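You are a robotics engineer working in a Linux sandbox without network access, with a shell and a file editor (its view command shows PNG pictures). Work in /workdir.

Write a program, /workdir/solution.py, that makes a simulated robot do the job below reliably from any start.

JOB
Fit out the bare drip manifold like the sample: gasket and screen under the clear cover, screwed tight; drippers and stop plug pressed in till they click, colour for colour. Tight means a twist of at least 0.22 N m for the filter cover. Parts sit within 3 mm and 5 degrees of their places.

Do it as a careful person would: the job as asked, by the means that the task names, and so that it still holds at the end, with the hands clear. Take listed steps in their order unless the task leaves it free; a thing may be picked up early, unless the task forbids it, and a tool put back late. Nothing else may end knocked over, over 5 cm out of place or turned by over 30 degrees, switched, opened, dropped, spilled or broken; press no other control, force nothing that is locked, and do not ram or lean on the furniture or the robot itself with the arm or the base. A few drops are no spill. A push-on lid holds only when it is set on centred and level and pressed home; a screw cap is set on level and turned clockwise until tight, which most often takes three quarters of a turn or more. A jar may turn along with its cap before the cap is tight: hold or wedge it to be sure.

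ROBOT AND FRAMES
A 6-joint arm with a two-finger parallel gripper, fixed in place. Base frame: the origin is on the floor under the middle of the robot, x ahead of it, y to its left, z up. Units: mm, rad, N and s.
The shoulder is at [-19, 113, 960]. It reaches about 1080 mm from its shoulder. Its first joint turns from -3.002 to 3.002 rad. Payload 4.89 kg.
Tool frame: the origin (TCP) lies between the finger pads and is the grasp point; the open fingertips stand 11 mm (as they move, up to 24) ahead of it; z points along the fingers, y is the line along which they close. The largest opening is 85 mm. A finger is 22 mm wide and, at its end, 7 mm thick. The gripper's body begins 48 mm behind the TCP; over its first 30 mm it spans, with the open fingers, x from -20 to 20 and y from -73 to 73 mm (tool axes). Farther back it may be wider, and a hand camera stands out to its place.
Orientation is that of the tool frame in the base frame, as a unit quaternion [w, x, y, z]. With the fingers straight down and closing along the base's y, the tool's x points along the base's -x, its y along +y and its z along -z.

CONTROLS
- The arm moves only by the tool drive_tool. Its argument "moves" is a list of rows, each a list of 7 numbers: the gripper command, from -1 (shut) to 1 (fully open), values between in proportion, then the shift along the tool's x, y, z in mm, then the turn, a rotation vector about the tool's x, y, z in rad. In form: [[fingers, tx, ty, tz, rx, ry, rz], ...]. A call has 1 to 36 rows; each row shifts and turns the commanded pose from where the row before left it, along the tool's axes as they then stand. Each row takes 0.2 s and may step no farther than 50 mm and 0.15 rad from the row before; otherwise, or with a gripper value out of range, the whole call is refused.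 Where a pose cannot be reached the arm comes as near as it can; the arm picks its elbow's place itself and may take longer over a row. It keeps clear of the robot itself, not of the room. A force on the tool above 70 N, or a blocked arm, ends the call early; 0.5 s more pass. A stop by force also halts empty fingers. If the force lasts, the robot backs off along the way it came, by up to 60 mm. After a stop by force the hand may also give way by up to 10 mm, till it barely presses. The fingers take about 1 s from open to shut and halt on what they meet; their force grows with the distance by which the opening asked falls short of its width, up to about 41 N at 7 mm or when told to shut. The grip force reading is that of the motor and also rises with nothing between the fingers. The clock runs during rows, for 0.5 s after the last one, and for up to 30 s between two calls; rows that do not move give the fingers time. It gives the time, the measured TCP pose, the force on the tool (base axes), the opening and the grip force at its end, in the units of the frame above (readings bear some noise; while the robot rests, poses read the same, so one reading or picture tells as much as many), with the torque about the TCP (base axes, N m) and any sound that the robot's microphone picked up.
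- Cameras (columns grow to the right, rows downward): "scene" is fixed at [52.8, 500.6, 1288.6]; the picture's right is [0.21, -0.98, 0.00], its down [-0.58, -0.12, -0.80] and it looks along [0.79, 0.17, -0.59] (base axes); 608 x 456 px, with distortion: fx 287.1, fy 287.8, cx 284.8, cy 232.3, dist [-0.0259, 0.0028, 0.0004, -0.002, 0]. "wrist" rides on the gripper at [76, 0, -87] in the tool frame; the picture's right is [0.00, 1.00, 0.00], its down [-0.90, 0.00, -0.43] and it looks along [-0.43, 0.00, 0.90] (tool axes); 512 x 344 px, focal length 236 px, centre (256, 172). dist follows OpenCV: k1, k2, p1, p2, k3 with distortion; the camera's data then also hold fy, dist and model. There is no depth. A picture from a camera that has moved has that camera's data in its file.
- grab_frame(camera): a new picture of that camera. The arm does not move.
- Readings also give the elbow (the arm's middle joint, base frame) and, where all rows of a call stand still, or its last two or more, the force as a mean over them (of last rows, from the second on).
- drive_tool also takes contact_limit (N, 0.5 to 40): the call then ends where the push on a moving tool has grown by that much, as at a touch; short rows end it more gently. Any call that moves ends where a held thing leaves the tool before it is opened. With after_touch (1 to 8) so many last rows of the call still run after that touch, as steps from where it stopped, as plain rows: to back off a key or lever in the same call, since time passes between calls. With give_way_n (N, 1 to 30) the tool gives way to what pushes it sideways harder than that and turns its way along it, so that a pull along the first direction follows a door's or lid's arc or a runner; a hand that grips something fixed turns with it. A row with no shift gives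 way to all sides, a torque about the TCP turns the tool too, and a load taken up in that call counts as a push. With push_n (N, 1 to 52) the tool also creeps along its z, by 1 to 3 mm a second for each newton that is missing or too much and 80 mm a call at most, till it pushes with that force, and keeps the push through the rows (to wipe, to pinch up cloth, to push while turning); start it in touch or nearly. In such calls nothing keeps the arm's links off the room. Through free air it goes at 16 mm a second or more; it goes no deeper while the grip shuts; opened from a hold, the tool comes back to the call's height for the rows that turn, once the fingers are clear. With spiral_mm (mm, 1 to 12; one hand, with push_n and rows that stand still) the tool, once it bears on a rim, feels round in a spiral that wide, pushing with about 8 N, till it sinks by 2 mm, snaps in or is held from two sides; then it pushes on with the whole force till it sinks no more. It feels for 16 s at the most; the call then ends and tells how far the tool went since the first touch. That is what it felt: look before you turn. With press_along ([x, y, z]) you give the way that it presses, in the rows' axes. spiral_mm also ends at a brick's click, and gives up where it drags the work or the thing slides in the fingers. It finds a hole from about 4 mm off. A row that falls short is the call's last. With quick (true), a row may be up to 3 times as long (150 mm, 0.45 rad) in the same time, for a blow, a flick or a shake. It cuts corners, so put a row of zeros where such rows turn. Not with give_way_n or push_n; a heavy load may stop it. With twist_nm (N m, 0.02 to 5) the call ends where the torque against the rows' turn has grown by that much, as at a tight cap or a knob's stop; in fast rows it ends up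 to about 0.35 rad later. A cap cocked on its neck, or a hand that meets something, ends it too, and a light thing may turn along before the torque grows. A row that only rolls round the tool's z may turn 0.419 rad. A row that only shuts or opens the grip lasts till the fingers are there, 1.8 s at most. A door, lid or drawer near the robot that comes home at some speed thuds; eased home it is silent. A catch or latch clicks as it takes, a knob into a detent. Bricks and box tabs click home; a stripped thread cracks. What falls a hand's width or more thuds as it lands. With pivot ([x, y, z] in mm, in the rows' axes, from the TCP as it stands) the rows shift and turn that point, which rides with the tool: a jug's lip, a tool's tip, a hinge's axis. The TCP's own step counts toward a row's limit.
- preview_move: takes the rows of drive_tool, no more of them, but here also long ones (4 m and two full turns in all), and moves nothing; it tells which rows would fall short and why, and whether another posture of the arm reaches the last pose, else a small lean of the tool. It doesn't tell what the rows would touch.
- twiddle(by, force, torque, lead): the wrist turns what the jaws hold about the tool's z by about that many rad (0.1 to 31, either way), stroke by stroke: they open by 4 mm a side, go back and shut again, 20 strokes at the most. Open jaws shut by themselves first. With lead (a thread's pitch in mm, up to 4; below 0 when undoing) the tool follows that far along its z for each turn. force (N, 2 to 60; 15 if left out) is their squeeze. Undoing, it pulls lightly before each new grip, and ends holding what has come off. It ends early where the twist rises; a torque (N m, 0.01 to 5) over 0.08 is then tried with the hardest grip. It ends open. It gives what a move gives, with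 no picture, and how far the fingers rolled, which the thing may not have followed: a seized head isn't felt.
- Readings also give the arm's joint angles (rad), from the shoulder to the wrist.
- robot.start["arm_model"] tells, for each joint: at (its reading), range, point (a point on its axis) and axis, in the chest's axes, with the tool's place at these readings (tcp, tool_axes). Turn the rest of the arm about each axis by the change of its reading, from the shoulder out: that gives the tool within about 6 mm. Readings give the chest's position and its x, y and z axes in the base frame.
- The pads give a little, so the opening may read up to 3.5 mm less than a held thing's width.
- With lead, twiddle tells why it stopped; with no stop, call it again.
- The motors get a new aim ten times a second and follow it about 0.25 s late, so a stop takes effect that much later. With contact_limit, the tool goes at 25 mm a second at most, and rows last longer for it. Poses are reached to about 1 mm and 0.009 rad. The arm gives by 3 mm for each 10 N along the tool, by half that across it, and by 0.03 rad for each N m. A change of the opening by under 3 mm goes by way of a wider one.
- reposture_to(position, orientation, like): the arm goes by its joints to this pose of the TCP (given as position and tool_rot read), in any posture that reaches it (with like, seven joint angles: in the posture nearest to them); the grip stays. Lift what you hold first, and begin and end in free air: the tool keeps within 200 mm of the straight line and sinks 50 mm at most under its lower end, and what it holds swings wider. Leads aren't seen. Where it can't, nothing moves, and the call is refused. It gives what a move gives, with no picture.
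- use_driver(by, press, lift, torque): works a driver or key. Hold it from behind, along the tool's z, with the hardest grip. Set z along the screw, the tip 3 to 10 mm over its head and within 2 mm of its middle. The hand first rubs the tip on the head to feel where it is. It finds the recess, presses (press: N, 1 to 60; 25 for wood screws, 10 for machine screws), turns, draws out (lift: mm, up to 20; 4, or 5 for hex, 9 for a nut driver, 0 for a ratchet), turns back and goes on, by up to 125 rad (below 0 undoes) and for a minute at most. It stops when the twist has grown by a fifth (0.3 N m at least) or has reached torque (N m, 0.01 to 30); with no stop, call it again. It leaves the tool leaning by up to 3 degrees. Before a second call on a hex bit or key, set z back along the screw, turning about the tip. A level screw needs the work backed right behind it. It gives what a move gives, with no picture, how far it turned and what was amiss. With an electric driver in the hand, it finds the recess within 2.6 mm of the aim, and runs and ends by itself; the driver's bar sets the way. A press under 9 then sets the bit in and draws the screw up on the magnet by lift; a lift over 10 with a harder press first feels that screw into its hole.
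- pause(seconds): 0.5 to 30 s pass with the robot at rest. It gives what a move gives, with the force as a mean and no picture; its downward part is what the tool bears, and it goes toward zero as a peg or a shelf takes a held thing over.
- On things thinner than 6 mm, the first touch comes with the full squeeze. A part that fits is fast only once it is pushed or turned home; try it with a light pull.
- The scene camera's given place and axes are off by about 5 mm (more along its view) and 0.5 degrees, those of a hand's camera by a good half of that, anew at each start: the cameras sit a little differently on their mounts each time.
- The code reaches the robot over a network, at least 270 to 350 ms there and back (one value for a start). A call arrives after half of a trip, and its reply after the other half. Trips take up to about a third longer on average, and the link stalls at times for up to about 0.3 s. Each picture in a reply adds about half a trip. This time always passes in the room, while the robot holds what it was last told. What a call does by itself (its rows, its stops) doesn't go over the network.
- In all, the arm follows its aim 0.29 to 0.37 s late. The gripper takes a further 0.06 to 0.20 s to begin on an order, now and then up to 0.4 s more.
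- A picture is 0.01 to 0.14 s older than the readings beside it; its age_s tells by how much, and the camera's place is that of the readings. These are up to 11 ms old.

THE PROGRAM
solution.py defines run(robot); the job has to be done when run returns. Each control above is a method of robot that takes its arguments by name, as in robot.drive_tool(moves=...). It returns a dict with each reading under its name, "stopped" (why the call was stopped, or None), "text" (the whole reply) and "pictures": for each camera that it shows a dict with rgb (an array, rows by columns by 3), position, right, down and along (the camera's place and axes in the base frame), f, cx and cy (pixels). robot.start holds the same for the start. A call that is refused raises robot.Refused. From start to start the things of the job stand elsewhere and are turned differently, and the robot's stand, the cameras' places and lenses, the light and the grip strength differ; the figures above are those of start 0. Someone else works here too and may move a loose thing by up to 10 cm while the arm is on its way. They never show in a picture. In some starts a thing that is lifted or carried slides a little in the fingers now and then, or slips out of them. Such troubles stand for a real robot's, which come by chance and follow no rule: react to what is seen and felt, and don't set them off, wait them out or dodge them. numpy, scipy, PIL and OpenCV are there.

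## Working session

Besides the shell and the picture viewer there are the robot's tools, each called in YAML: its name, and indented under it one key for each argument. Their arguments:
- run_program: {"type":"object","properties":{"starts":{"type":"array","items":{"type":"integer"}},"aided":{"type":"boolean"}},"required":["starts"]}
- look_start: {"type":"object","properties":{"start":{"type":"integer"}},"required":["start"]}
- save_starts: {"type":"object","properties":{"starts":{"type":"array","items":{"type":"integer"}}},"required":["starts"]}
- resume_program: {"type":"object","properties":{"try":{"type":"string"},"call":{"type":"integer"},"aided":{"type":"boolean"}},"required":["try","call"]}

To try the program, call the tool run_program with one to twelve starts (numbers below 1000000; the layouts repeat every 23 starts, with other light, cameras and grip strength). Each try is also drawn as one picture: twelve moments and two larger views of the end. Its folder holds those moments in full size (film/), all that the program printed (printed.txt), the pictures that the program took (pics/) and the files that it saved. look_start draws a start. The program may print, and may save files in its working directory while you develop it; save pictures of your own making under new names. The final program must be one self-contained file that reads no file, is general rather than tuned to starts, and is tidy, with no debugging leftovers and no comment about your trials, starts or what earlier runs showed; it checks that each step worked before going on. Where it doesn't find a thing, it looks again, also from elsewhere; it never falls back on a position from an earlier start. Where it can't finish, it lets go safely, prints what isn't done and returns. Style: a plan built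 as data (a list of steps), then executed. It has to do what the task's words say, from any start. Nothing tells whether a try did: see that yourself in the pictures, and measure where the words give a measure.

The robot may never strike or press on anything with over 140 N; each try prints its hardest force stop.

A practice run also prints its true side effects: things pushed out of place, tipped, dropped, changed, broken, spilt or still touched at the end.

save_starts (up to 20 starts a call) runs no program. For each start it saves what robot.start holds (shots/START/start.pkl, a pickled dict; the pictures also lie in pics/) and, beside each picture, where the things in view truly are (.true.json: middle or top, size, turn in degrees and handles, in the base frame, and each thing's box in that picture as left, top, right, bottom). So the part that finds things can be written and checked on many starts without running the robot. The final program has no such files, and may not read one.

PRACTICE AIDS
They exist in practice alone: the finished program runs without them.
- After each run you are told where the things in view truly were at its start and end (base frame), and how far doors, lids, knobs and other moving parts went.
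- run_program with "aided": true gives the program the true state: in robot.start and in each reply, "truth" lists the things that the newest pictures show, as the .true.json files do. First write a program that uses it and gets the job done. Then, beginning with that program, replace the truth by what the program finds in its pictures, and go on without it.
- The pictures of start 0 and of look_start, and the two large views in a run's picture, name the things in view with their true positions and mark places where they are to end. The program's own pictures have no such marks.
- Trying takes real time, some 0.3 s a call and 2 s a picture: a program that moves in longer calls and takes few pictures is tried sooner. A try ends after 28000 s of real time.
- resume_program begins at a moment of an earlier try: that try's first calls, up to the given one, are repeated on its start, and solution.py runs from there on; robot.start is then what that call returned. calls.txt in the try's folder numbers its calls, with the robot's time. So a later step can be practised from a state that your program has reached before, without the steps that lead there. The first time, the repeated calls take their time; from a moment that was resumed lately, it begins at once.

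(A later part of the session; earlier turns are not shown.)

```bash
cd /workdir; cat src/p4_*.py; sed -n 1,300p src/p5_job.py
```

```text
# ---------------------------------------------------------------- the arm

def posture(place, axes):
    """How far the arm is stretched at this pose, the angle of its last joint, and the ends of the forearm's last link."""
    x, y, z = np.moveaxis(axes, -1, 0)
    wrist = place - TOOL_LENGTH * z
    swing = bearing(wrist - SHOULDER) - np.arcsin(np.minimum(WRIST_OFFSET / flat_distance(wrist, SHOULDER), 1.0))
    side = heading(swing + QUARTER)
    ahead = unit(np.cross(z, side))
    link = wrist - WRIST_LINK * ahead - WRIST_OFFSET * side, wrist - WRIST_LINK * ahead
    return np.linalg.norm(link[0] - SHOULDER, axis=-1), np.arctan2(dot(y, ahead), -dot(x, ahead)), link


def forearm_points(places, axes):
    """Points on the underside of the forearm's last link, which hangs low when the tool leans."""
    first, last = posture(places, axes)[2]
    bowl = np.vstack([circle(-z * UP, np.sqrt(JOINT_RADIUS ** 2 - z ** 2), 8)[0] for z in (30, 52, 63)])
    return np.concatenate([(first + t * (last - first))[..., None, :] + bowl for t in (0, 0.33, 0.67, 1)], -2)


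def reachable(place, axes):
    stretch, roll, _ = posture(place, axes)
    return 220 < stretch < LONGEST_STRETCH and abs(roll) < ROLL_LIMIT - 0.04


def strain(places, axes, table):
    """Next to 0 where the arm takes these poses and rises from them with ease, 1 or more where it may not."""
    lift = table + HEADROOM + 24 - places[..., 2:]
    stretch, roll, (forearm, _) = posture(np.stack([places, places + lift * UP]), axes)
    clearance = forearm[..., 2] - JOINT_RADIUS - table
    return (np.maximum(stretch - LONGEST_STRETCH + 15, 0) ** 2 / 900 + (np.maximum(HEADROOM - clearance, 0) / 60) ** 2
            + 0.02 * abs(roll) + 100 * ((abs(roll) > ROLL_LIMIT - 0.1) | (clearance < 12))).max(0)


def fingertip(opening):
    """How far the fingertips stand ahead of the tool's origin."""
    return np.interp(opening, [16, 30, 51, 66, 85], [24.0, 23.4, 21.0, 17.7, 11.0])


def hand_points(opening):
    """Points on the outside of the hand, in the tool frame."""
    tip, half = fingertip(opening), opening / 2
    sections = [(tip, 11, half, half + 7.5), (tip - 10, 11, half, half + 7.5), (tip - 20, 11, half, half + 14),
                (tip - 37, 16, half, half + 33), (tip - 58, 20, half, max(half + 33, 62)),
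                (-48, 20, 0, 62), (-78, 38, 0, 62)]
    points = [(x, side * y, z) for z, wide, inner, outer in sections for side in (-1, 1)
              for x in np.linspace(-wide, wide, 7) for y in np.linspace(inner, outer, 2 + int((outer - inner) / 8))]
    camera = [circle(CAMERA_AT + z * UP, np.sqrt(32 ** 2 - z ** 2), count=16)[0] for z in (0, 16, 27, 31)]
    wrist = [circle(z * UP, 45 if z > -170 else 65, count=12)[0] for z in range(-100, -290, -22)]
    return np.vstack([points, *camera, *wrist])


class Arm:
    def __init__(self, robot):
        self.robot, self.state = robot, robot.start
        self.opening = WIDE_OPEN
        self.sounds = []

    place = property(lambda self: np.array(self.state["position"], float))
    axes = property(lambda self: Rotation.from_quat(np.roll(self.state["tool_rot"], -1)).as_matrix())
    width = property(lambda self: self.state["gripper_width"])
    force = property(lambda self: np.array(self.state.get("mean force", self.state["force"]), float))

    def call(self, control, **arguments):
        """Works a control; gives the reason why it stopped early, if it did."""
        try:
            self.state = getattr(self.robot, control)(**arguments)
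        except self.robot.Refused as refusal:
            raise Setback(f"{control} was refused: {refusal}") from refusal
        if self.state.get("heard"):
            self.sounds.append(str(self.state["heard"]))
        return self.state["stopped"]

    def row(self, shift=(0, 0, 0), turn=(0, 0, 0)):
        return [float(v) for v in (2 * self.opening / WIDE_OPEN - 1, *shift, *turn)]

    def follow(self, poses, pace=45.0, **options):
        """Drives through the poses in straight lines."""
        rows, place, axes = [], self.place, self.axes
        for goal, goal_axes in poses:
            turn = Rotation.from_matrix(axes.T @ goal_axes).as_rotvec()
            count = int(max(np.linalg.norm(goal - place) / pace, np.linalg.norm(turn) / 0.145)) + 1
            rows += [self.row((axes @ turned(turn * i / count)).T @ (goal - place) / count, turn / count)
                     for i in range(count)]
            place, axes = goal, goal_axes
        for i in range(0, len(rows), 36):
            stopped = self.call("drive_tool", moves=rows[i:i + 36], **options)
            if stopped:
                return stopped
        return None

    def move(self, place, axes=None, **options):
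        return self.follow([(place, self.axes if axes is None else axes)], **options)

    def settle(self, place, axes, tolerance=0.6):
        """Corrects the pose till it is as near as asked, as near as it gets, or the hand touches something."""
        for attempt in range(6):
            near = flat_distance(self.place, place) < tolerance + 0.1 * attempt and abs(self.place[2] - place[2]) < 1.5
            if near or self.move(place, axes, pace=4.0, contact_limit=6):
                break

    def grip(self, opening):
        self.opening = min(opening, WIDE_OPEN)
        self.call("drive_tool", moves=[self.row()])

    def route(self, goal, axes, floor):
        """Poses from here to the goal with the tool's origin over floor(axes), within reach and the roll's range."""
        start = at_height(self.place, max(self.place[2], floor(self.axes)))
        goal = at_height(goal, max(goal[2], floor(axes)))
        (yaw, pitch), (goal_yaw, goal_pitch) = yaw_and_pitch(self.axes), yaw_and_pitch(axes)
        swing = wrap(bearing(goal - SHOULDER) - bearing(start - SHOULDER))
        turn = swing + posture(start, self.axes)[1] - posture(goal, axes)[1]
        turn += wrap(goal_yaw - yaw - turn)
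        radii = [flat_distance(p, SHOULDER) for p in (start, goal)]
        for pull_in in (0, 40, 80, 120, 170, 230):
            count = 1 + int(max((np.linalg.norm(goal - start) + 3 * pull_in) / 40,
                                np.hypot(turn, goal_pitch - pitch) / 0.14))
            poses = []
            for t in np.arange(1, count + 1) / count:
                radius = np.interp(t, [0, 1], radii) - pull_in * np.sin(np.pi * t) ** 0.7
                place = SHOULDER + radius * heading(bearing(start - SHOULDER) + t * swing)
                tool = tool_axes(yaw + t * turn, pitch + t * (goal_pitch - pitch))
                poses.append((at_height(place, max(start[2] + t * (goal[2] - start[2]), floor(tool))), tool))
            if max(posture(*pose)[0] for pose in poses) < LONGEST_STRETCH + 4:
                break
        return ([(start, self.axes)] if start[2] > self.place[2] + 2 else []) + poses



# ---------------------------------------------------------------- the job

@dataclass
class Hold:
    """A part in the hand: the tool's pitch at which it is upright, and its foot in the tool frame."""
    part: Part
    pitch: float
    foot: np.ndarray
    set_down_at: float = None  # the tilt at which it goes back on the table; None if it is to be fitted
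    across: float = 0.0  # the tool's yaw less the part's: a quarter turn either way if it is held by its ends
    misses: int = 0

    width = property(lambda self: self.part.whole.height if self.across else self.part.kind.width)
    opening = property(lambda self: self.width + self.part.kind.opening - self.part.kind.width)

    def points(self):
        return self.foot + self.part.whole.surface(np.zeros(3)) @ tool_axes(0.0, self.pitch)


class Fitter:
    def __init__(self, robot):
        self.robot, self.arm = robot, Arm(robot)
        self.mount, self.table = np.zeros(6), USUAL_TABLE
        self.bare = self.sample = self.hold = None
        self.views, self.parts, self.blocks = [], [], []

    # -------- getting about

    def floor(self, axes):
        """The lowest height of the tool's origin at which the hand and its load pass over everything."""
        points = np.vstack([hand_points(self.arm.width), *([self.hold.points()] if self.hold else [])])
        return self.table + HEADROOM - (points @ axes[2]).min()

    def check(self, stopped):
        if self.hold and self.arm.width < self.hold.part.kind.width - 5:
            part = self.hold.part
            part.last_seen, part.set_downs, self.hold = self.held_foot(), 0, None
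            raise Setback(f"the {part.name} has left the hand")
        if stopped:
            raise Setback(f"the arm was {stopped}")

    def travel(self, place, axes):
        self.check(self.arm.follow(self.arm.route(place, axes, self.floor)))

    def lower(self, place, axes):
        stopped = self.arm.move(place, axes, pace=5.0, contact_limit=8)
        self.check(None)
        if stopped and "blocked" not in stopped:
            self.map_obstacle()
        self.check(stopped)

    def rise(self):
        arm = self.arm
        self.check(arm.move(at_height(arm.place, max(arm.place[2], self.floor(arm.axes))), pace=15.0))

    # -------- looking

    def picture(self):
        self.check(self.arm.call("drive_tool", moves=[self.arm.row()]))
        return View(self.robot.grab_frame(camera="wrist")["pictures"]["wrist"], self.mount, self.arm.width)

    def look(self, target, distance, yaw=None, slant=0.0):
        """A picture of the target from about that far off, that yaw and that slant from straight above."""
        now = posture(self.arm.place, self.arm.axes)[1]
        level = -np.arcsin(LINE_OF_SIGHT[0])
        options = []
        for pitch in level + np.radians(np.arange(-48, 31, 6)):
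            lowest = self.floor(tool_axes(0, pitch))
            for turn in np.radians(np.arange(0, 360, 15)) + (yaw if yaw is not None else yaw_and_pitch(self.arm.axes)[0]):
                axes = tool_axes(turn, pitch)
                ray, under = axes @ LINE_OF_SIGHT, target - axes @ CAMERA_AT
                place = under - ray * max(distance, (under[2] - lowest) / ray[2])
                if reachable(place, axes):
                    wish = 0.1 * abs(posture(place, axes)[1] - now) if yaw is None else 0.5 * abs(wrap(turn - yaw))
                    options.append((abs(level - slant - pitch) + wish, place, axes))
        if not options:
            raise Setback("no pose of the arm shows that place")
        self.travel(*min(options, key=lambda option: option[0])[1:])
        return self.picture()

    def find_manifold(self):
        hand, tried = self.arm.place, []
        spots = likely_spots(View(self.robot.start["pictures"]["scene"]), hand)
        spots += [at_height(SHOULDER + 700 * heading(bearing(hand) + turn), self.table)
                  for turn in (0, 0.7, -0.7, 1.4, -1.4)]
        for spot in spots:
            nearer = SHOULDER + (spot - SHOULDER) * min(1, 800 / flat_distance(spot, SHOULDER))
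            for bar in dark_bars(self.look(at_height(nearer, self.table), 500, bearing(spot)), self.table):
                if flat_distance(bar, SHOULDER) < 1000 and sum(flat_distance(bar, old) < 60 for old in tried) < 2:
                    tried.append(bar)
                    view = self.look(bar, 290, bearing(bar) + 0.8 * (-1) ** len(tried))
                    frame = find_bare_manifold(view, bar, self.table)
                    if frame:
                        self.bare = frame
                        return
        raise Setback("the bare manifold is nowhere to be seen")

    def calibrate_camera(self):
        middle = self.bare.at(100, 0, DECK)
        self.table = self.bare.origin[2]
        self.views = [self.look(middle, 215, bearing(middle) + turn, slant) for turn, slant in
                      ((2.5, 0.0), (1.3, 0.6), (0.1, 0.1), (-1.2, 0.6), (-1.8, -0.4), (-2.7, 0.0))]
        self.mount, self.bare = calibrate(self.views, self.bare)
        self.table = self.bare.origin[2]
        for view in self.views:
            view.correct(self.mount)

    def look_round(self, spot, distance=250):
        return [self.look(spot, distance, bearing(spot) + turn, 0.25) for turn in (-1.9, 0.0, 1.9)]

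    def survey(self):
        self.views += [self.look(self.bare.at(along, left, 20), 290) for along, left in SWEEP]

    def look_beside_manifold(self):
        for left in (110, -110):
            self.views += self.look_round(self.bare.at(110, left, DECK))

    def read_sample(self):
        """Finds the sample and lists the parts that it shows, in the order in which they go on."""
        faces = ring_candidates(self.views, self.bare.at(100), 330, self.table + PRESS_IN.seat + PRESS_IN.shape.face,
                                PRESS_IN.face_edges, 30)
        frames = [frame_of_row(faces[index], self.table) for index in rows_of_seven(faces, 0.03)]
        frames = [frame for frame in frames if flat_distance(frame.at(128), self.bare.at(128)) > 30]
        if not frames:
            raise Setback("the sample is nowhere to be seen")
        filter_parts = [Part("gasket", GASKET, 0.0, ORANGE, GASKET.shape),
                        Part("screen", SCREEN, 0.0, LIGHT_BLUE, WHOLE_SCREEN),
                        Part("cover", COVER, 0.0, DARK_GREY, WHOLE_COVER)]
        ports = [Part(f"dripper of port {k + 1}", PRESS_IN, along, None, WHOLE_DRIPPER) for k, along in enumerate(PORTS)]
        self.sample, share = fit_manifold(self.views, max(frames, key=partial(right_way_round, self.views)),
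                                          [(part.kind.shape, part.seat) for part in filter_parts + ports])
        if share < 0.3:
            raise Setback("the sample does not show clearly")
        for part in ports:
            part.shade = shade_at(self.views, PRESS_IN, self.sample.at(*part.seat))
        plug = max(ports, key=lambda part: ring_colour(self.views, self.sample.at(part.along, 0, 52), 0.5).min())
        plug.name, plug.whole = "stop plug", WHOLE_PLUG
        self.parts = filter_parts + [part for part in ports[::-1] if part is not plug] + [plug]

    def vacant(self, place, part):
        """Whether this part may be loose at the place: it is off the manifolds, and no twin of the part stands there."""
        twins = [other for other in self.parts if other.foot is not None and np.linalg.norm(other.shade - part.shade) < 0.5]
        return not (any(BASE_SPAN[0] < u < BASE_SPAN[1] and abs(v) < BASE_HALF_WIDTH
                        for u, v, _ in (self.bare.local(place), self.sample.local(place)))
                    or any(flat_distance(place, twin.foot) < 12 for twin in twins))

    def mismatch(self, part, views, foot):
        """How unlike the part the colour is at this place: under 1 where it will do."""
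        seen = shade_at(views, part.kind, foot)
        own = np.linalg.norm(seen - part.shade)
        nearest = min(np.linalg.norm(seen - other.shade) for other in self.parts if other.kind is part.kind)
        return own / (0.25 if part.kind is PRESS_IN else 0.42) + (own > nearest + 0.03)

    def identify_parts(self):
        """Gives a foot to the parts that the views show standing loose."""
        for kind in {part.kind for part in self.parts}:
            found = list(standing_parts(self.views, kind, self.bare.at(90), 420, self.table))
            for part in (part for part in self.parts if part.kind is kind):
                options = [(self.mismatch(part, self.views, foot), sureness, foot) for foot, sureness in found
                           if self.vacant(foot, part)]
                options = [option for option in options if option[0] < 1]
                if options:
                    part.foot = part.last_seen = min(options, key=lambda option: 0.5 * option[0] - option[1])[2]

    def sightings(self, part, spot, half, distance, least_score):
        """Looks round a spot; gives the poses in which the part may stand or lie there, the likeliest first."""
        def has_its_colour(seen):
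            pose = seen.foot, tipped(seen.yaw, seen.tilt), NO_SHIFT
            rival = max(colouring(views, other, *pose)[0] for other in self.parts if other.whole is part.whole)
            return colouring(views, part, *pose)[0] > max(0.8 * rival, 0.1)

        views = self.look_round(at_height(spot, self.table + 10), distance)
        found = [resting_pose(views, part, foot, [(0.0, 0.0, foot[2])])
                 for foot, _ in standing_parts(views, part.kind, spot, half, self.table)
                 if self.vacant(foot, part) and self.mismatch(part, views, foot) < 1]
        patches = [patch for patch in colour_patches(views, part, level_grid(spot, half, 2.0, self.table))
                   if self.vacant(patch, part) and self.mapped(self.tabletop, patch[None])[0]]
        toppled = [resting_pose(views, part, patch, part.toppled_rests(self.table)) for patch in patches[:10]]
        found += [seen for seen in toppled if seen.score > least_score and has_its_colour(seen)]
        return sorted(found, key=lambda seen: -seen.score)

    def search(self, part):
        """Finds a loose part afresh, upright or toppled, beginning where it was last seen."""
        spots, tried = [self.bare.at(along, left) for along, left in SWEEP], []
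        for spot in spots if part.last_seen is None else [part.last_seen, *spots]:
            for lead in self.sightings(part, spot, 220, 290, 0.55)[:4]:
                if all(flat_distance(lead.foot, old) > 15 for old in tried):
                    tried.append(lead.foot)
                    for seen in self.sightings(part, lead.foot, 30 + part.whole.height, 200, part.kind.sure_score):
                        moved = part.last_seen is None or flat_distance(seen.foot, part.last_seen) > 3
                        part.foot = part.last_seen = seen.foot
                        part.yaw, part.tilt = seen.yaw, seen.tilt
                        if moved:
                            self.clutter[flat_distance(self.grid, part.points.mean(0)) < part.whole.height / 2 + 10] = 0
                        return
        raise Setback(f"the {part.name} is nowhere to be seen")

    def find_the_rest(self):
        for part in self.parts:
            if part.foot is None:
                self.search(part)

    def locate_manifold(self, views):
        """Measures the manifold's place anew, however far it has been moved; tells whether the views show it."""
        middle, face = self.bare.at(PORTS.mean()), self.table + PRESS_IN.seat + PRESS_IN.shape.face
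        points = np.vstack([ring_candidates(views, middle, 230, face, PRESS_IN.face_edges, 20),
                            *(holes(view, middle, self.table + DECK) for view in views)])
        rows = [frame_of_row(points[index], self.table) for index in rows_of_seven(points, 0.03)]
        rows = {tuple(np.round(frame.origin / 8)): frame for frame in rows if abs(wrap(frame.yaw - self.bare.yaw)) < QUARTER
                and flat_distance(frame.at(PORTS.mean()), self.sample.at(PORTS.mean())) > 30}
        fits = [fit_manifold(views, frame, self.fitted_shapes()) for frame in (self.bare, *rows.values())]
        frame, share = max(fits, key=lambda fit: fit[1])
        found = share > 0.55 and not off_by_whole_ports(views, frame, self.fitted_shapes(), 0.0)
        if found:
            self.bare = frame
        return found

    def look_at_manifold(self, along=PORTS[2]):
        for aim, distance in ((along, 215), (PORTS[3], 240), (PORTS[3], 340)):
            views = self.look_round(self.bare.at(aim, 0, DECK), distance)
            if self.hold:
                for view in views:
                    view.hide(self.held_surface(view))
            if self.locate_manifold(views):
                return views
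        raise Setback("the manifold is nowhere to be seen")

    def map_stands(self):
        """Enters in the map the wooden stands, which hardly differ from the table; the parts on them give them away."""
        raised = [part for part in self.parts if part.foot is not None and part.foot[2] > self.table + 2]
        for part in {part.kind: part for part in raised}.values():
            spot = at_height(part.foot, self.table)
            self.blocks.append((Frame(spot, self.bare.yaw), GASKET_REST) if part.kind is GASKET
                               else (find_holder(self.views, spot), HOLDER))

    def map_clutter(self):
        self.grid = level_grid(self.bare.at(90), 480, 2.5, self.table)
        known = self.known_heights(self.grid, None) > 0
        self.tabletop, heights = clutter_heights(self.views, self.grid)
        self.clutter = heights * (ndimage.distance_transform_edt(~known) > 6)

    def mapped(self, layer, places):
        cells = (places - self.grid[0, 0]) / 2.5
        return ndimage.map_coordinates(layer, [cells[..., 1], cells[..., 0]], order=0)

    def map_obstacle(self):
        """Enters in the map what the hand has come down on; the torque of a light push tells where it touches."""
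        arm = self.arm
        self.press_down(6, 4)
        if arm.force[2] > 3:
            touch = arm.place + 1000 * np.cross(arm.force, arm.state["moment"]) / dot(arm.force, arm.force)
            points = arm.place + hand_points(arm.width) @ arm.axes.T
            point = points[np.argmin(flat_distance(points, touch) + 0.3 * points[:, 2])]
            self.clutter = np.maximum(self.clutter, (point[2] - self.table + 3) * (flat_distance(self.grid, point) < 7))

    def fitted_shapes(self):
        return [(part.kind.shape, part.seat) for part in self.parts if part.fitted]

    # -------- choosing a hold

    def known_heights(self, grid, without):
        loose = [(part.kind.shape, self.bare.local(part.foot)) for part in self.parts
                 if part.foot is not None and part is not without]
        return np.max([assembly_heights(grid, self.bare, self.fitted_shapes() + loose),
                       assembly_heights(grid, self.sample, [(part.kind.shape, part.seat) for part in self.parts]),
                       *(block_heights(grid, frame, size) for frame, size in self.blocks)], axis=0)

    def reliefs(self, around, without):
        """What is known to stand round a place, and what may stand there besides; one part is left out."""
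        grid = level_grid(around, 190, 1.5, self.table)
        return Relief(grid, self.known_heights(grid, without)), Relief(grid, self.mapped(self.clutter, grid))

    def awkwardness(self, grip, places, axes, reliefs):
        """Next to 0 for poses at which the arm is at ease and the hand has room, open and shut; 1 is too much."""
        hand = np.vstack([hand_points(grip.opening), hand_points(grip.width)])
        points = np.concatenate([places[..., None, :] + hand @ np.swapaxes(axes, -1, -2), forearm_points(places, axes)], -2)
        return strain(places, axes, self.table) + 3 * reliefs[0].crowding(points) + reliefs[1].crowding(points)

    def best_axes(self, part, foot, pitch, reliefs):
        """The tool's axes for holding the part upright with its foot at this place, and how awkward that is."""
        kind = part.kind
        in_hand = kind.foot_in_hand(pitch)
        yaws = self.bare.yaw + np.radians(np.arange(0, 360, 6))
        axes = np.array([tool_axes(yaw, pitch) for yaw in yaws])
        places = foot - axes @ in_hand
        face = in_hand + kind.shape.face * axes[0, 2]
        sight = face + np.linspace(0.1, 0.6, 12)[:, None] * (CAMERA_AT - face)
        sight = places[:, None] + sight @ np.swapaxes(axes, -1, -2)
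        cost = self.awkwardness(kind, places, axes, reliefs)
        cost += 0.2 * reliefs[0].crowding(sight) + 0.1 * reliefs[1].crowding(sight)
        cost += (1.0 if kind is GASKET else 0.05) * np.sin(yaws - self.bare.yaw) ** 2
        return axes[cost.argmin()], cost.min()

    def hold_for_fitting(self, part):
        """The tool's axes and the hold for picking up a standing part such that it can be fitted at the same pitch."""
        sites = [(foot, self.reliefs(foot, part)) for foot in (part.foot, self.seat_for_planning(part))]
        options = []
        for pitch in LOWEST_PITCH + np.radians(np.arange(0, 66, 5)):
```

```bash
cd /workdir; sed -n 300,660p src/p5_job.py
```

```text
        for pitch in LOWEST_PITCH + np.radians(np.arange(0, 66, 5)):
            (axes, at_pick), (_, at_seat) = (self.best_axes(part, foot, pitch, reliefs) for foot, reliefs in sites)
            cost = at_pick + at_seat + (4.0 if part.kind is GASKET else 1.5) * abs(pitch) - 0.3 * pitch
            options.append((cost, axes, Hold(part, pitch, part.kind.foot_in_hand(pitch))))
        return min(options, key=lambda option: option[0])[1:]

    def hold_for_turning(self, part):
        """The same for a toppled part: to give it a quarter turn or, for want of room, to take it where there is more."""
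        lies, height, options = part.tilt == QUARTER, part.foot[2] - self.table, []
        detour = 0.4 + 1.0 * part.set_downs
        sides = [(part.yaw, QUARTER), (part.yaw + np.pi, -QUARTER)]
        for yaw, tilt in sides if lies else [(yaw, np.pi) for yaw in np.radians(np.arange(0, 360, 10))]:
            for pitch in LOWEST_PITCH + np.radians(np.arange(0, 61, 10)):
                turns = tilt > 0 and pitch == LOWEST_PITCH
                hold = Hold(part, pitch + tilt, part.kind.toppled_foot_in_hand(pitch, tilt, height), tilt - turns * QUARTER)
                options.append((0 if turns else detour + abs(pitch), tool_axes(yaw, pitch), hold))
        for side, aside in product((-1, 1), (-5, 5)) if lies else ():
            foot = np.array([aside, -side * part.whole.height / 2, fingertip(part.whole.height) + 1.5 - height])
            hold = Hold(part, QUARTER, foot, QUARTER, across=side * QUARTER)
            options.append((detour + 0.3, tool_axes(part.yaw + hold.across, 0.0), hold))
        reliefs = self.reliefs(part.foot, part)
        costs = [cost + self.awkwardness(hold, part.foot - axes @ hold.foot, axes, reliefs) for cost, axes, hold in options]
        return options[np.argmin(costs)][1:]

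    def free_pose(self):
        """A pose at which the held part rests on a clear spot of the table, with room for the next hold on it too."""
        hold, part = self.hold, self.hold.part
        tilt, heights = hold.set_down_at, (self.known_heights(self.grid, part), self.clutter)
        room = 2.5 * np.minimum(ndimage.distance_transform_edt(self.tabletop),
                                ndimage.distance_transform_edt(np.maximum(*heights) == 0))[::8, ::8]
        spots = self.grid[::8, ::8]
        roomy = (room > part.whole.radius + 20) & (flat_distance(spots, SHOULDER) < 980)
        feet = spots[roomy] + part.rest_height(tilt) * UP
        beyond_the_ports = (self.bare.at(BAR_END + 110) + self.sample.at(BAR_END + 110)) / 2
        reliefs, options = [Relief(self.grid, layer) for layer in heights], []
        for yaw in np.radians(np.arange(0, 360, 15)):
            axes = tool_axes(yaw, hold.pitch - tilt)
            places = feet - axes @ hold.foot
            cost = self.awkwardness(hold, places, axes, reliefs) + strain(places, tool_axes(yaw, 0.0), self.table)
            cost += (30 / room[roomy]) ** 2 + flat_distance(feet, beyond_the_ports) / 400
            if tilt:
                next_axes = tool_axes(yaw - hold.across + np.pi * (tilt < 0), LOWEST_PITCH)
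                in_hand = part.kind.toppled_foot_in_hand(LOWEST_PITCH, abs(tilt), part.rest_height(tilt))
                cost += self.awkwardness(part.kind, feet - next_axes @ in_hand, next_axes, reliefs)
            options.append((cost.min(), places[cost.argmin()], axes))
        return min(options, key=lambda option: option[0])[1:]

    def seat_for_planning(self, part):
        return self.bare.at(part.along, 0, part.kind.landing + (3 if part.kind is GASKET else 0))

    # -------- picking up and setting down

    def pick(self, part):
        arm = self.arm
        axes, hold = self.hold_for_turning(part) if part.tilt else self.hold_for_fitting(part)
        lowest = (part.foot + (hand_points(hold.width) - hold.foot) @ axes.T)[:, 2].min()
        off_the_table = max(self.table + 4 - lowest, 0)
        just_clear = part.points[:, 2].max() + 3 - lowest
        grasp = lambda over: foot - axes @ hold.foot + over * UP
        foot, part.foot = part.foot, None
        arm.opening = hold.opening
        self.travel(grasp(0), axes)
        self.lower(grasp(just_clear + 20), axes)
        if not part.tilt:
            foot = part.last_seen = self.confirmed(part, foot)
        arm.settle(grasp(just_clear), axes)
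        arm.move(grasp(off_the_table), axes, pace=2.5, contact_limit=5)
        if arm.place[2] > grasp(off_the_table + 4)[2]:
            self.map_obstacle()
            raise Setback(f"the fingers met something beside the {part.name}")
        if off_the_table:
            arm.grip(hold.width + 6)
            arm.move(grasp(-1.0), axes, pace=1.0, contact_limit=3)
        arm.grip(0)
        if not -3.5 < arm.width - hold.width < (6 if part.tilt else 3):
            raise Setback(f"the fingers did not close on the {part.name}")
        hold.foot = np.where([True, False, True], (foot - arm.place) @ arm.axes, hold.foot)
        self.hold = hold
        self.check(arm.move(arm.place + 16 * UP, axes, pace=4.0))
        self.rise()

    def confirmed(self, part, foot):
        """The foot of a standing part as measured from near by."""
        view = self.picture()
        foot, share = fit_near(view, part, foot, level_grid((0, 0), 6, 0.5, 0.0).reshape(-1, 3))
        if share < 0.5 or self.mismatch(part, [view], foot) > 1.3:
            raise Setback(f"the {part.name} is not where it was")
        return foot

    def set_down(self):
        arm = self.arm
        place, axes = self.free_pose()
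        self.travel(place, tool_axes(yaw_and_pitch(axes)[0], 0.0))
        self.travel(place, axes)
        self.lower(place + 20 * UP, axes)
        touched = arm.move(place - 14 * UP, axes, pace=1.0, contact_limit=3)
        self.check(None)
        if not touched:
            self.tabletop &= flat_distance(self.grid, self.held_foot()) > 60
            raise Setback(f"there is no table under the {self.hold.part.name}")
        self.press_down(2, 5)
        self.hold.part.set_downs += 1
        self.let_go()

    def let_go(self):
        hold = self.hold
        hold.part.last_seen = self.held_foot()
        self.arm.grip(hold.opening)
        self.hold = None
        self.check(self.arm.move(self.arm.place + 20 * UP, pace=5.0))
        self.rise()

    # -------- fitting

    def held_foot(self):
        return self.arm.place + self.arm.axes @ self.hold.foot

    def held_height(self):
        return self.held_foot()[2] - self.table

    def held_surface(self, view):
        """Points on the held part as it was when the view was taken."""
        return view.given_place + (self.hold.points() - CAMERA_AT) @ CAMERA_AXES @ view.given_axes.T

    def take_aim(self, leeway):
        """Measures where the part sits in the hand and where its seat is; tells whether the manifold has stayed put."""
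        arm, part, view = self.arm, self.hold.part, self.picture()
        fingers, view.hidden = view.hidden, np.zeros_like(view.hidden)
        across = Frame(np.zeros(3), yaw_and_pitch(arm.axes)[0])
        shifts = across.at(*np.meshgrid(np.arange(-7, 7.1, 0.5), np.arange(-1.5, 1.6, 0.5))).reshape(-1, 3)
        foot, share = fit_near(view, part, self.held_foot(), shifts)
        if share > 0.4:
            self.hold.foot = (foot - arm.place) @ arm.axes
        view.hidden = fingers
        view.hide(self.held_surface(view))
        frame, share = fit_manifold([view], self.bare, self.fitted_shapes(), part.along, yaw_stiffness=60)
        stayed = (share > 0.5 and flat_distance(frame.at(part.along), self.bare.at(part.along)) < 2.5
                  and not off_by_whole_ports([view], frame, self.fitted_shapes(), leeway))
        if stayed:
            self.bare = frame
        return stayed

    def press_down(self, force, rows, **options):
        self.arm.call("drive_tool", moves=[self.arm.row()] * rows, push_n=force,
                      press_along=[float(v) for v in -self.arm.axes[2]], **options)
        self.check(None)

    def clicked(self):
        return bool(self.arm.sounds) and any(word in self.arm.sounds[-1] for word in ("snap", "click"))

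    def bring_over_seat(self, part):
        seat = self.seat_for_planning(part)
        axes, _ = self.best_axes(part, seat, self.hold.pitch, self.reliefs(seat, part))
        self.travel(seat - axes @ self.hold.foot, axes)
        return axes

    def insert(self, part):
        arm, kind = self.arm, part.kind
        axes = self.bring_over_seat(part)
        if not self.take_aim(leeway=0.0):
            self.look_at_manifold()
            axes = self.bring_over_seat(part)
        over_seat = lambda height: self.bare.at(part.along, 0, height) - axes @ self.hold.foot
        self.check(arm.move(at_height(over_seat(0), arm.place[2]), axes))
        self.lower(over_seat(kind.entry + 10), axes)
        if not self.take_aim(leeway=0.1) and not self.hold.misses:
            self.hold.misses += 1
            raise Setback(f"the seat of the {part.name} is not where it was")
        arm.settle(over_seat(kind.entry + 2.5), axes, tolerance=0.4)
        arm.sounds.clear()
        arm.move(over_seat(kind.landing - 2), axes, pace=1.5, contact_limit=4)
        if self.held_height() > kind.landing + 2.5 and not self.clicked():
            self.press_down(8, 3, spiral_mm=3)
        self.check(None)
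        if self.held_height() > kind.entry - 3 and not self.clicked():
            self.hold.foot -= np.clip(self.held_height() - kind.entry, 0, 15) * arm.axes[2]
            self.hold.misses += 1
            self.hold.set_down_at = 0.0 if self.hold.misses > 1 else None
            raise Setback(f"the {part.name} does not go in")
        for force in (7, 11, 16) if kind is PRESS_IN else ():
            if not self.clicked():
                self.press_down(force, 5)
        part.fitted = kind is not PRESS_IN or self.clicked()
        self.let_go()
        if not part.fitted:
            raise Setback(f"the {part.name} does not click")

    def press_home(self, part):
        """Presses with shut fingers on a part that stands in its port."""
        arm, top = self.arm, self.bare.at(*part.seat) + part.whole.height * UP
        axes, _ = self.best_axes(part, top, 0.0, self.reliefs(top, part))
        place = top + fingertip(0) * UP
        arm.opening = 0
        self.travel(place, axes)
        self.lower(place + 20 * UP, axes)
        arm.settle(place + 12 * UP, axes)
        arm.sounds.clear()
        arm.move(place - 2 * UP, axes, pace=1.5, contact_limit=4)
        for force in (7, 12, 20):
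            if not self.clicked():
                self.press_down(force, 5)
        home = self.clicked() or arm.place[2] < place[2] + 1.5
        self.rise()
        if not home:
            raise Setback(f"the {part.name} does not go home")

    def left_on_seat(self, part):
        """Whether a part that was last seen at its seat stands there, at home or a little higher."""
        if flat_distance(part.last_seen, self.bare.at(part.along)) > 120:
            return False
        views = self.look_at_manifold(part.along)
        return any(self.seated(part, views, high) for high in (0, 4, 8))

    def fit(self, part):
        """Brings a part to its place; a toppled one is first stood up, by a quarter turn at a time."""
        if not part.fitted and not self.hold and part.foot is None and self.left_on_seat(part):
            if part.kind is PRESS_IN:
                self.press_home(part)
            part.fitted = True
        for _ in range(6):
            if not part.fitted and not self.hold:
                if part.foot is None:
                    self.search(part)
                self.pick(part)
            if self.hold and self.hold.set_down_at is not None:
                self.set_down()
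            elif self.hold:
                self.insert(part)
        if not part.fitted:
            raise Setback(f"the {part.name} does not stay upright")
        if part.kind in (GASKET, SCREEN) and not self.seated(part, self.look_at_manifold(0.0)):
            part.fitted = False
            raise Setback(f"the {part.name} does not sit in its place")

    def screw_tight(self, cover):
        arm = self.arm
        self.look_at_manifold(0.0)
        place = self.bare.at(0, 0, COVER.landing + 1) - tool_axes(0, 0) @ COVER.foot_in_hand(0.0)
        axes = min((tool_axes(yaw, 0.0) for yaw in np.radians(np.arange(0, 360, 10))),
                   key=lambda tool: abs(posture(place, tool)[1]))
        arm.opening = COVER.opening
        self.travel(place, axes)
        arm.settle(place + 31 * UP, axes)
        self.lower(place, axes)
        tight = False
        for _ in range(6):
            if not tight:
                stopped = arm.call("twiddle", by=25, force=25, torque=TIGHTENING_TORQUE, lead=THREAD_PITCH)
                tight = "torque" in (stopped or "") and abs(arm.state["fingers rolled"]) < 0.3
        arm.grip(COVER.opening + 4)
        self.rise()
        if not tight:
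            raise Setback("the cover does not come tight")
        if not self.seated(cover, self.look_at_manifold(0.0)):
            raise Setback("the cover is not down on its gasket")

    # -------- checking

    def seated(self, part, views, high=0.0):
        """Whether the views show the part on its seat, or that much higher."""
        seat = self.bare.at(*part.seat) + high * UP
        foot, share = fit_upright(views, part.kind, seat)
        return (share > (0.3 if part.kind is COVER else 0.5) and np.linalg.norm(foot - seat) < 3.5
                and self.mismatch(part, views, foot) < 1.3)

    def inspect(self):
        for part in self.parts:
            if not part.fitted:
                self.fit(part)
        views = self.look_at_manifold(PORTS[3])
        for part in self.parts:
            if part.kind is PRESS_IN:
                part.fitted = self.seated(part, views) or self.seated(part, self.look_at_manifold(part.along))
        if not all(part.fitted for part in self.parts):
            raise Setback("not on its seat: " + ", ".join(part.name for part in self.parts if not part.fitted))

    def draw_back(self):
        """Takes the hand up and away, with the part if it still holds one."""
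        if not self.hold and self.arm.opening < 1:
            self.arm.grip(self.arm.width + 12)
        self.rise()

    def leave(self):
        if self.hold:
            self.hold.set_down_at = self.hold.set_down_at or 0.0
            self.set_down()
        self.rise()


# ---------------------------------------------------------------- the plan

@dataclass
class Step:
    title: str
    action: object
    arguments: tuple = ()
    attempts: int = 3
    remedy: object = None  # what is done before a further attempt


SURVEY = [
    Step("find the bare manifold", Fitter.find_manifold, attempts=2),
    Step("calibrate the hand's camera on it", Fitter.calibrate_camera, remedy=Fitter.find_manifold),
    Step("look over the table", Fitter.survey),
    Step("read the sample", Fitter.read_sample, remedy=Fitter.look_beside_manifold),
    Step("pick out the loose parts", Fitter.identify_parts),
    Step("map the stands that they are on", Fitter.map_stands),
    Step("map what else stands in the way", Fitter.map_clutter),
    Step("search for the parts that did not show", Fitter.find_the_rest, attempts=2),
]


def assembly(parts):
    plan = []
    for part in parts:
        plan.append(Step(f"fit the {part.name}", Fitter.fit, (part,), attempts=10, remedy=Fitter.look_at_manifold))
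        if part.kind is COVER:
            plan.append(Step("screw the cover tight", Fitter.screw_tight, (part,)))
    return plan + [Step("inspect the ports", Fitter.inspect)]


def succeeds(title, action, *arguments):
    try:
        action(*arguments)
    except (Setback, ValueError, LookupError, cv2.error) as setback:
        print(f"setback: {title}: {setback}")
        return False
    return True


def execute(fitter, plan):
    """Works through the plan; gives the steps that are not done."""
    for index, step in enumerate(plan):
        for attempt in range(step.attempts):
            if attempt and step.remedy:
                succeeds(step.title, step.remedy, fitter)
            if succeeds(step.title, step.action, fitter, *step.arguments):
                print(f"done: {step.title}")
                break
            succeeds("draw back", fitter.draw_back)
        else:
            return plan[index:]
    return []


def run(robot):
    fitter = Fitter(robot)
    left = execute(fitter, SURVEY) or execute(fitter, assembly(fitter.parts))
    succeeds("let go and stand clear", fitter.leave)
    print("not done: " + "; ".join(step.title for step in left) if left else "the manifold is fitted out")
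```

```bash
cd /workdir; cat src/t_log.py; cat src/t_scen2.py; cat dev/lib.py; cat dev/mkaim.py; cat dev/t32.py; cat dev/ed.py; ls runs | tail -30
```

```text
_run = run


def run(robot):
    import pickle, traceback, time
    np.set_printoptions(suppress=True, linewidth=200, precision=2)
    log, G = [], globals()

    class R:
        def __getattr__(s, k):
            v = getattr(robot, k)
            if k in ('start', 'Refused'): return v
            def f(**a):
                r = v(**a)
                log.append(('call', k, a, r))
                st = r.get('stopped')
                if k != 'grab_frame' and (st or r.get('heard') or k == 'twiddle' or 'push_n' in a or 'out of reach' in r['text']):
                    print('    #%d' % sum(e[0] == 'call' for e in log), k, {x: y for x, y in a.items() if x not in ('moves', 'press_along')}, r['position'], r.get('mean force', r['force']), r['gripper_width'], r.get('heard', ''), r.get('fingers rolled', ''), (st or '')[:75], 'REACH ' + r['text'][r['text'].index('out of reach'):][:200] if 'out of reach' in r['text'] else '')
                return r
            return f
    state = {'in': []}
    def wrap_method(name):
        inner = getattr(Fitter, name)
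        def outer(self, *a, **k):
            state['f'] = self
            log.append(('enter', name, [getattr(x, 'name', str(x)[:40]) for x in a], {})); state.setdefault('in', []).append(name)
            try: return inner(self, *a, **k)
            finally:
                state['in'].pop()
                log.append(('leave', name, dict(mount=self.mount, bare=self.bare and (self.bare.origin, self.bare.yaw), sample=self.sample and (self.sample.origin, self.sample.yaw), hold=self.hold and (self.hold.part.name, self.hold.pitch, self.hold.foot.copy()), parts=[(p.name, p.foot, p.fitted, p.shade) for p in self.parts])))
        setattr(Fitter, name, outer)
    for name in [n for n in vars(Fitter) if n in ('find_manifold', 'calibrate_camera', 'survey', 'read_sample', 'find_parts', 'pick', 'insert', 'take_aim', 'screw_tight', 'draw_back', 'seated', 'find_the_rest', 'press_home', 'map_obstacle', 'sightings', 'identify_parts', 'inspect', 'look_at_manifold', 'take_stock', 'set_down', 'search', 'examine', 'let_go')]: wrap_method(name)
    for step in SURVEY: step.action = getattr(Fitter, step.action.__name__)
    si = Fitter.sightings
    def sightings2(self, part, spot, *a):
        R = si(self, part, spot, *a)
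        print('    sightings', part.name, np.round(spot), a[:2], ' | '.join('%s y%.0f t%.0f s%.2f' % (np.round(r.foot, 1), np.degrees(r.yaw), np.degrees(r.tilt), r.score) for r in R[:4]))
        return R
    Fitter.sightings = sightings2
    def succeeds2(title, action, *arguments):
        def traced(*a):
            try: action(*a)
            except Setback: raise
            except Exception: print('BUG', traceback.format_exc()); raise
        return su(title, traced, *arguments)
    su = succeeds; G['succeeds'] = succeeds2
    fu, fm, fn = fit_upright, fit_manifold, fit_near
    def fit_near2(view, part, foot, *a, **k):
        x, s = fn(view, part, foot, *a, **k)
        print('    %s part d(tool)' % state['in'][-1], (x - foot) @ state['f'].arm.axes, 'share %.2f' % s, 'mis %.2f' % state['f'].mismatch(part, [view], x), 'w', state['f'].arm.width, 'pitch %.0f' % np.degrees(yaw_and_pitch(state['f'].arm.axes)[1]))
        return x, s
    def fit_upright2(views, kind, foot, *a, **k):
        x, s = fu(views, kind, foot, *a, **k)
        if state['in'] and state['in'][-1] == 'seated':
            p = min([p for p in state['f'].parts if p.kind is kind], key=lambda p: flat_distance(state['f'].bare.at(*p.seat), foot))
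            print('    seated', p.name.split()[0], x - foot, 'share %.2f' % s, 'mis %.2f' % state['f'].mismatch(p, views, x))
        return x, s
    def fit_manifold2(views, frame, *a, **k):
        x, s = fm(views, frame, *a, **k)
        if state['in'] and state['in'][-1] in ('take_aim', 'look_at_manifold'):
            al = state['f'].hold.part.along if state['f'].hold else 0
            print('    %s manifold d(tool)' % state['in'][-1], (x.at(al) - frame.at(al)) @ state['f'].arm.axes, 'dyaw %.2f share %.2f' % (np.degrees(x.yaw - frame.yaw), s))
        return x, s
    G['fit_upright'], G['fit_manifold'], G['fit_near'] = fit_upright2, fit_manifold2, fit_near2
    out = open('trace.txt', 'w'); import builtins
    def tee(*a, **k):
        builtins.print(*a, file=out, flush=True)
        if not str(a[0]).startswith(('  ', 'done')): builtins.print(*a)
    G['print'] = tee
    try: _run(R())
    except Exception: print(traceback.format_exc())
    print('t', state['f'].arm.state['t'], 'pics', sum(e[1] == 'grab_frame' for e in log), 'cpu', round(time.process_time()))
    pickle.dump(log, open('log.pkl', 'wb'))


def forced(name, value, action, *arguments):
    old = getattr(Fitter, name); setattr(Fitter, name, value)
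    try: action(*arguments)
    finally: setattr(Fitter, name, old)


def lay(f, part):
    axes, _ = f.best_axes(part, part.foot, LOWEST_PITCH, f.reliefs(part.foot, part))
    hold = Hold(part, LOWEST_PITCH, part.kind.foot_in_hand(LOWEST_PITCH), -QUARTER)
    forced('hold_for_fitting', lambda s, p: (axes, hold), f.pick, part)
    f.set_down()


def invert(f, part):
    lay(f, part); f.search(part)
    hold = Hold(part, LOWEST_PITCH - QUARTER, part.kind.toppled_foot_in_hand(LOWEST_PITCH, -QUARTER, part.foot[2] - f.table), -np.pi)
    forced('hold_for_turning', lambda s, p: (tool_axes(part.yaw + np.pi, LOWEST_PITCH), hold), f.pick, part)
    f.set_down()


def on_table(f, part):
    f.pick(part); f.hold.set_down_at = 0.0; f.set_down()


def against_holder(f, part):
    lay(f, part); f.search(part)
    T = None
    for _ in range(1):
        f.look(f.bare.at(120, -80, 10), 300)
        T = [t for t in f.robot.grab_frame(camera='wrist')['truth'] if t['name'] == 'dripper holder'][0]
    H = Frame(at_height(np.array(T['centre'], float), f.table), np.radians(T['yaw']))
    if H.local(f.bare.at(100))[1] < 0: H = Frame(H.origin, H.yaw + np.pi)
    others = [p.foot for p in f.parts if p.foot is not None and p is not part]
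    u = max(np.arange(-90, 91, 5), key=lambda u: min([flat_distance(H.at(u, -27), o) for o in others] or [0]))
    height = part.foot[2] - f.table; best = None
    for side in (-1, 1):
        for aside in (-5, 5):
            foot = np.array([aside, -side * part.whole.height / 2, fingertip(part.whole.height) + 1.5 - height])
            a0 = tool_axes(part.yaw + side * QUARTER, 0.0)
            for flip in (0, np.pi):
                a1 = tool_axes(H.yaw + QUARTER + flip, 0.0)
                if (aside * a1[:, 0]) @ heading(H.yaw + QUARTER) > 0:
                    place = H.at(u, -27.0, height) - a1 @ (foot * [1, 0, 1])
                    cost = strain(place, a1, f.table) + strain(part.foot - a0 @ foot, a0, f.table)
                    if best is None or cost < best[0]: best = cost, a0, Hold(part, QUARTER, foot, QUARTER, side * QUARTER), place, a1
    forced('hold_for_turning', lambda s, p: best[1:3], f.pick, part)
    forced('free_pose', lambda s: best[3:], f.set_down); part.set_downs = 0


def half_in(f, part):
    f.pick(part)
    arm, kind = f.arm, part.kind
    axes = f.bring_over_seat(part); f.take_aim(0.0)
    over = lambda h: f.bare.at(part.along, 0, h) - axes @ f.hold.foot
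    f.lower(over(kind.entry + 10), axes); f.take_aim(0.1); arm.settle(over(kind.entry + 2.5), axes, tolerance=0.4)
    arm.move(over(kind.entry - 3.5), axes, pace=1.5, contact_limit=4)
    f.let_go()


def drop(f, part):
    f.pick(part); f.hold.set_down_at = 0.0
    place, axes = f.free_pose(); f.travel(place, axes); f.lower(place + 35 * UP, axes); f.let_go()


def misplace(along, left, turn):
    def act(f, part):
        f.pick(part)
        f.bare = Frame(f.bare.at(100 + along, left) - 100 * heading(f.bare.yaw + turn), f.bare.yaw + turn)
    return act


_assembly = assembly


def assembly(parts):
    tricks = dict(zip(parts, (None, None, lay, against_holder, None, None, None, None, drop, against_holder)))
    plan = []
    for step in _assembly(parts):
        if step.title.startswith('fit') and tricks[step.arguments[0]]:
            trick = tricks[step.arguments[0]]
            plan.append(Step('trick', lambda f, p, trick=trick: (print('  TRICK', trick.__name__), succeeds('trick', trick, f, p) or f.draw_back()), step.arguments, attempts=1))
            plan.append(step)
        elif step.arguments and step.arguments[0].kind is not PRESS_IN and step.title.startswith('fit'): plan.append(step)
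    return plan
import glob,pickle,json,sys,time
sys.path.insert(0,'/workdir/dev')
from mont import mont
exec(''.join(open(f).read() for f in sorted(glob.glob('/workdir/src/p?_*.py'))))
def load(run):
    D=pickle.load(open(run+'/log.pkl','rb')); T={}
    for p,w,t in D['log']:
        for o in t or []: T[(o['name'],tuple(o['centre']))]=o
    D['T']=list(T.values()); return D
RUNS=sorted(glob.glob('/workdir/runs/01[45]_*'))
def true_frame(D,name='bare'):
    m=[t for t in D['T'] if t['name'].startswith(name)][0]; y=np.radians(m['yaw'])
    return Frame(at_height(np.array(m['centre'])-89*heading(y)-3*heading(y+np.pi/2),740),y)
def draw(view,sets,c=None,half=0,scale=1):
    im=np.clip(view.rgb,0,255).astype(np.uint8)[...,::-1]; im=cv2.resize(im,None,fx=scale,fy=scale,interpolation=cv2.INTER_CUBIC)
    for pts in sets:
        for q in view.project(pts): 
            if abs(q).max()<2000: cv2.circle(im,tuple(int(round((a+.5)*scale-.5)) for a in q),1 if scale>2 else 0,(0,255,0),-1)
    if c is not None:
        q=(view.project(np.array(c,float))*scale).astype(int); h=int(half*scale)
        im=cv2.copyMakeBorder(im,h,h,h,h,0); q=np.clip(q,0,view.size*scale-1).astype(int); im=im[q[1]:q[1]+2*h,q[0]:q[0]+2*h]
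    return im
def views_of(run,mount=None):
    out=[]
    for f in sorted(glob.glob(run+'/pics/*_wrist.json'), key=lambda f:int(f.split('/')[-1].split('_')[0])):
        J=json.load(open(f)); J['rgb']=cv2.imread(f[:-4]+'png')[...,::-1].copy(); v=View(J,mount); v.name=f.split('/')[-1][:-11]; out.append(v)
    return out
def restore(run,upto='find_parts',nth=0):
    """A Fitter as it was when the named method ended, with the views taken till then."""
    L=pickle.load(open('/workdir/runs/%s/log.pkl'%run,'rb')); V=[]; f=Fitter.__new__(Fitter); f.hold=None; f.blocks=[]; on=False; w=85; T={}
    for e in L:
        if e[0]=='enter' and e[1]=='calibrate_camera': on=True
        if e[0]=='call':
            w=e[3].get('gripper_width',w)
            for t in e[3].get('truth') or []: T[(t['name'],tuple(np.round(np.array(t['centre'])/10)))]=t
            if on and e[1]=='grab_frame': V.append((e[3]['pictures']['wrist'],w))
        if e[0]=='leave' and (e[1]==upto or (upto,e[1])==('find_parts','find_the_rest')):
            nth-=1
            if nth<0: S=e[2]; break
    f.mount=S['mount']; f.bare=Frame(*S['bare']); f.sample=Frame(*S['sample']); f.table=f.bare.origin[2]; f.views=[View(p,f.mount,w) for p,w in V]; f.truth=list(T.values())
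    f.parts=[]
    for name,foot,fitted,sh in S['parts']:
        k,wh={'gasket':(GASKET,GASKET.shape),'screen':(SCREEN,WHOLE_SCREEN),'cover':(COVER,WHOLE_COVER),'stop plug':(PRESS_IN,WHOLE_PLUG)}.get(name,(PRESS_IN,WHOLE_DRIPPER))
        al=0.0 if k is not PRESS_IN else PORTS[2] if name=='stop plug' else PORTS[int(name[-1])-1]
        p=Part(name,k,al,sh,wh); p.foot=p.last_seen=foot; p.fitted=fitted; f.parts.append(p)
    f.log=L
    return f
exec(open('/workdir/dev/lib.py').read())
D=[]
for run in sorted(glob.glob('/workdir/runs/02[1-7]_*')):
    try: L=pickle.load(open(run+'/log.pkl','rb'))
    except Exception: continue
    S=None; first=False; on=False; n=0; ref=None
    for e in L:
        if e[0]=='leave':
            S=e[2]
            if e[1]=='pick': first=True
        if e[0]=='enter' and e[1]=='take_aim': on=True
        if e[0]=='call':
            n+=1; r=e[3]
            if 'position' in r:
                st=r; A=Rotation.from_quat(np.roll(r['tool_rot'],-1)).as_matrix(); P=np.array(r['position'])
                T=[t for t in r.get('truth') or [] if t['name'].split()[-1] in('plug','dripper','screen','cover','gasket')]
                shut='moves' in e[2] and e[2]['moves'][0][0]==-1
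                if T: t=min(T,key=lambda t:np.linalg.norm(np.array(t['centre'])-P-22*A[:,2])); cur=(np.array(t['centre'])-P)@A
                if not shut: ref=None
                elif ref is None: ref=cur
            elif on:
                on=False
                if first and S['hold']:
                    name,pitch,foot=S['hold']; sh=[p[3] for p in S['parts'] if p[0]==name][0]
                    pic=dict(r['pictures']['wrist']); pic['rgb']=np.uint8(pic['rgb'])
                    D.append(dict(run=run[-12:],n=n,name=name,pitch=pitch,foot=foot,shade=sh,pic=pic,mount=S['mount'],P=P,A=A,w=st['gripper_width'],true=A@(cur-ref)))
                first=False
print(len(D)); pickle.dump(D,open('/workdir/dev/aim.pkl','wb'))
exec(open('/workdir/dev/lib.py').read())
np.set_printoptions(suppress=True,precision=2,linewidth=200)
D=pickle.load(open('/workdir/dev/aim.pkl','rb')); R=[]
for d in D:
    k={'gasket':GASKET,'screen':SCREEN,'cover':COVER}.get(d['name'],PRESS_IN); part=Part(d['name'],k,0,d['shade'],None)
    v=View(d['pic'],d['mount']); across=Frame(np.zeros(3),yaw_and_pitch(d['A'])[0]); aside=np.arange(-1.5,1.6,.5)
    row=[]
    for s in (0,4,8,14):
        foot=d['P']+d['A']@d['foot']+s*UP
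        a,sa=fit_near(v,part,foot,across.at(*np.meshgrid(np.arange(-7,7.1,.5),aside)).reshape(-1,3))
        b,sb=fit_near(v,part,foot,across.at(0,*np.meshgrid(aside,np.arange(-20,-1.9,.5))).reshape(-1,3))
        row.append([*across.local(a-foot),sa,*across.local(b-foot),sb])
    R.append((d['run'],d['n'],d['name'].split()[0],np.degrees(d['pitch']),d['true'],np.array(row)))
pickle.dump(R,open('/workdir/dev/aimres.pkl','wb'))
def sub(f,a,b):
    s=open(f).read(); assert s.count(a)==1,(f,a,s.count(a)); open(f,'w').write(s.replace(a,b))
023_start81
023_start82
023_start83
023_start84
023_start85
023_start86
024_start63
024_start66
024_start68
024_start81
024_start82
024_start85
025_start63
025_start66
025_start68
025_start81
025_start82
025_start85
026_start104
026_start105
026_start108
026_start109
026_start112
026_start114
027_start103
027_start106
027_start108
027_start112
027_start94
027_start97
```

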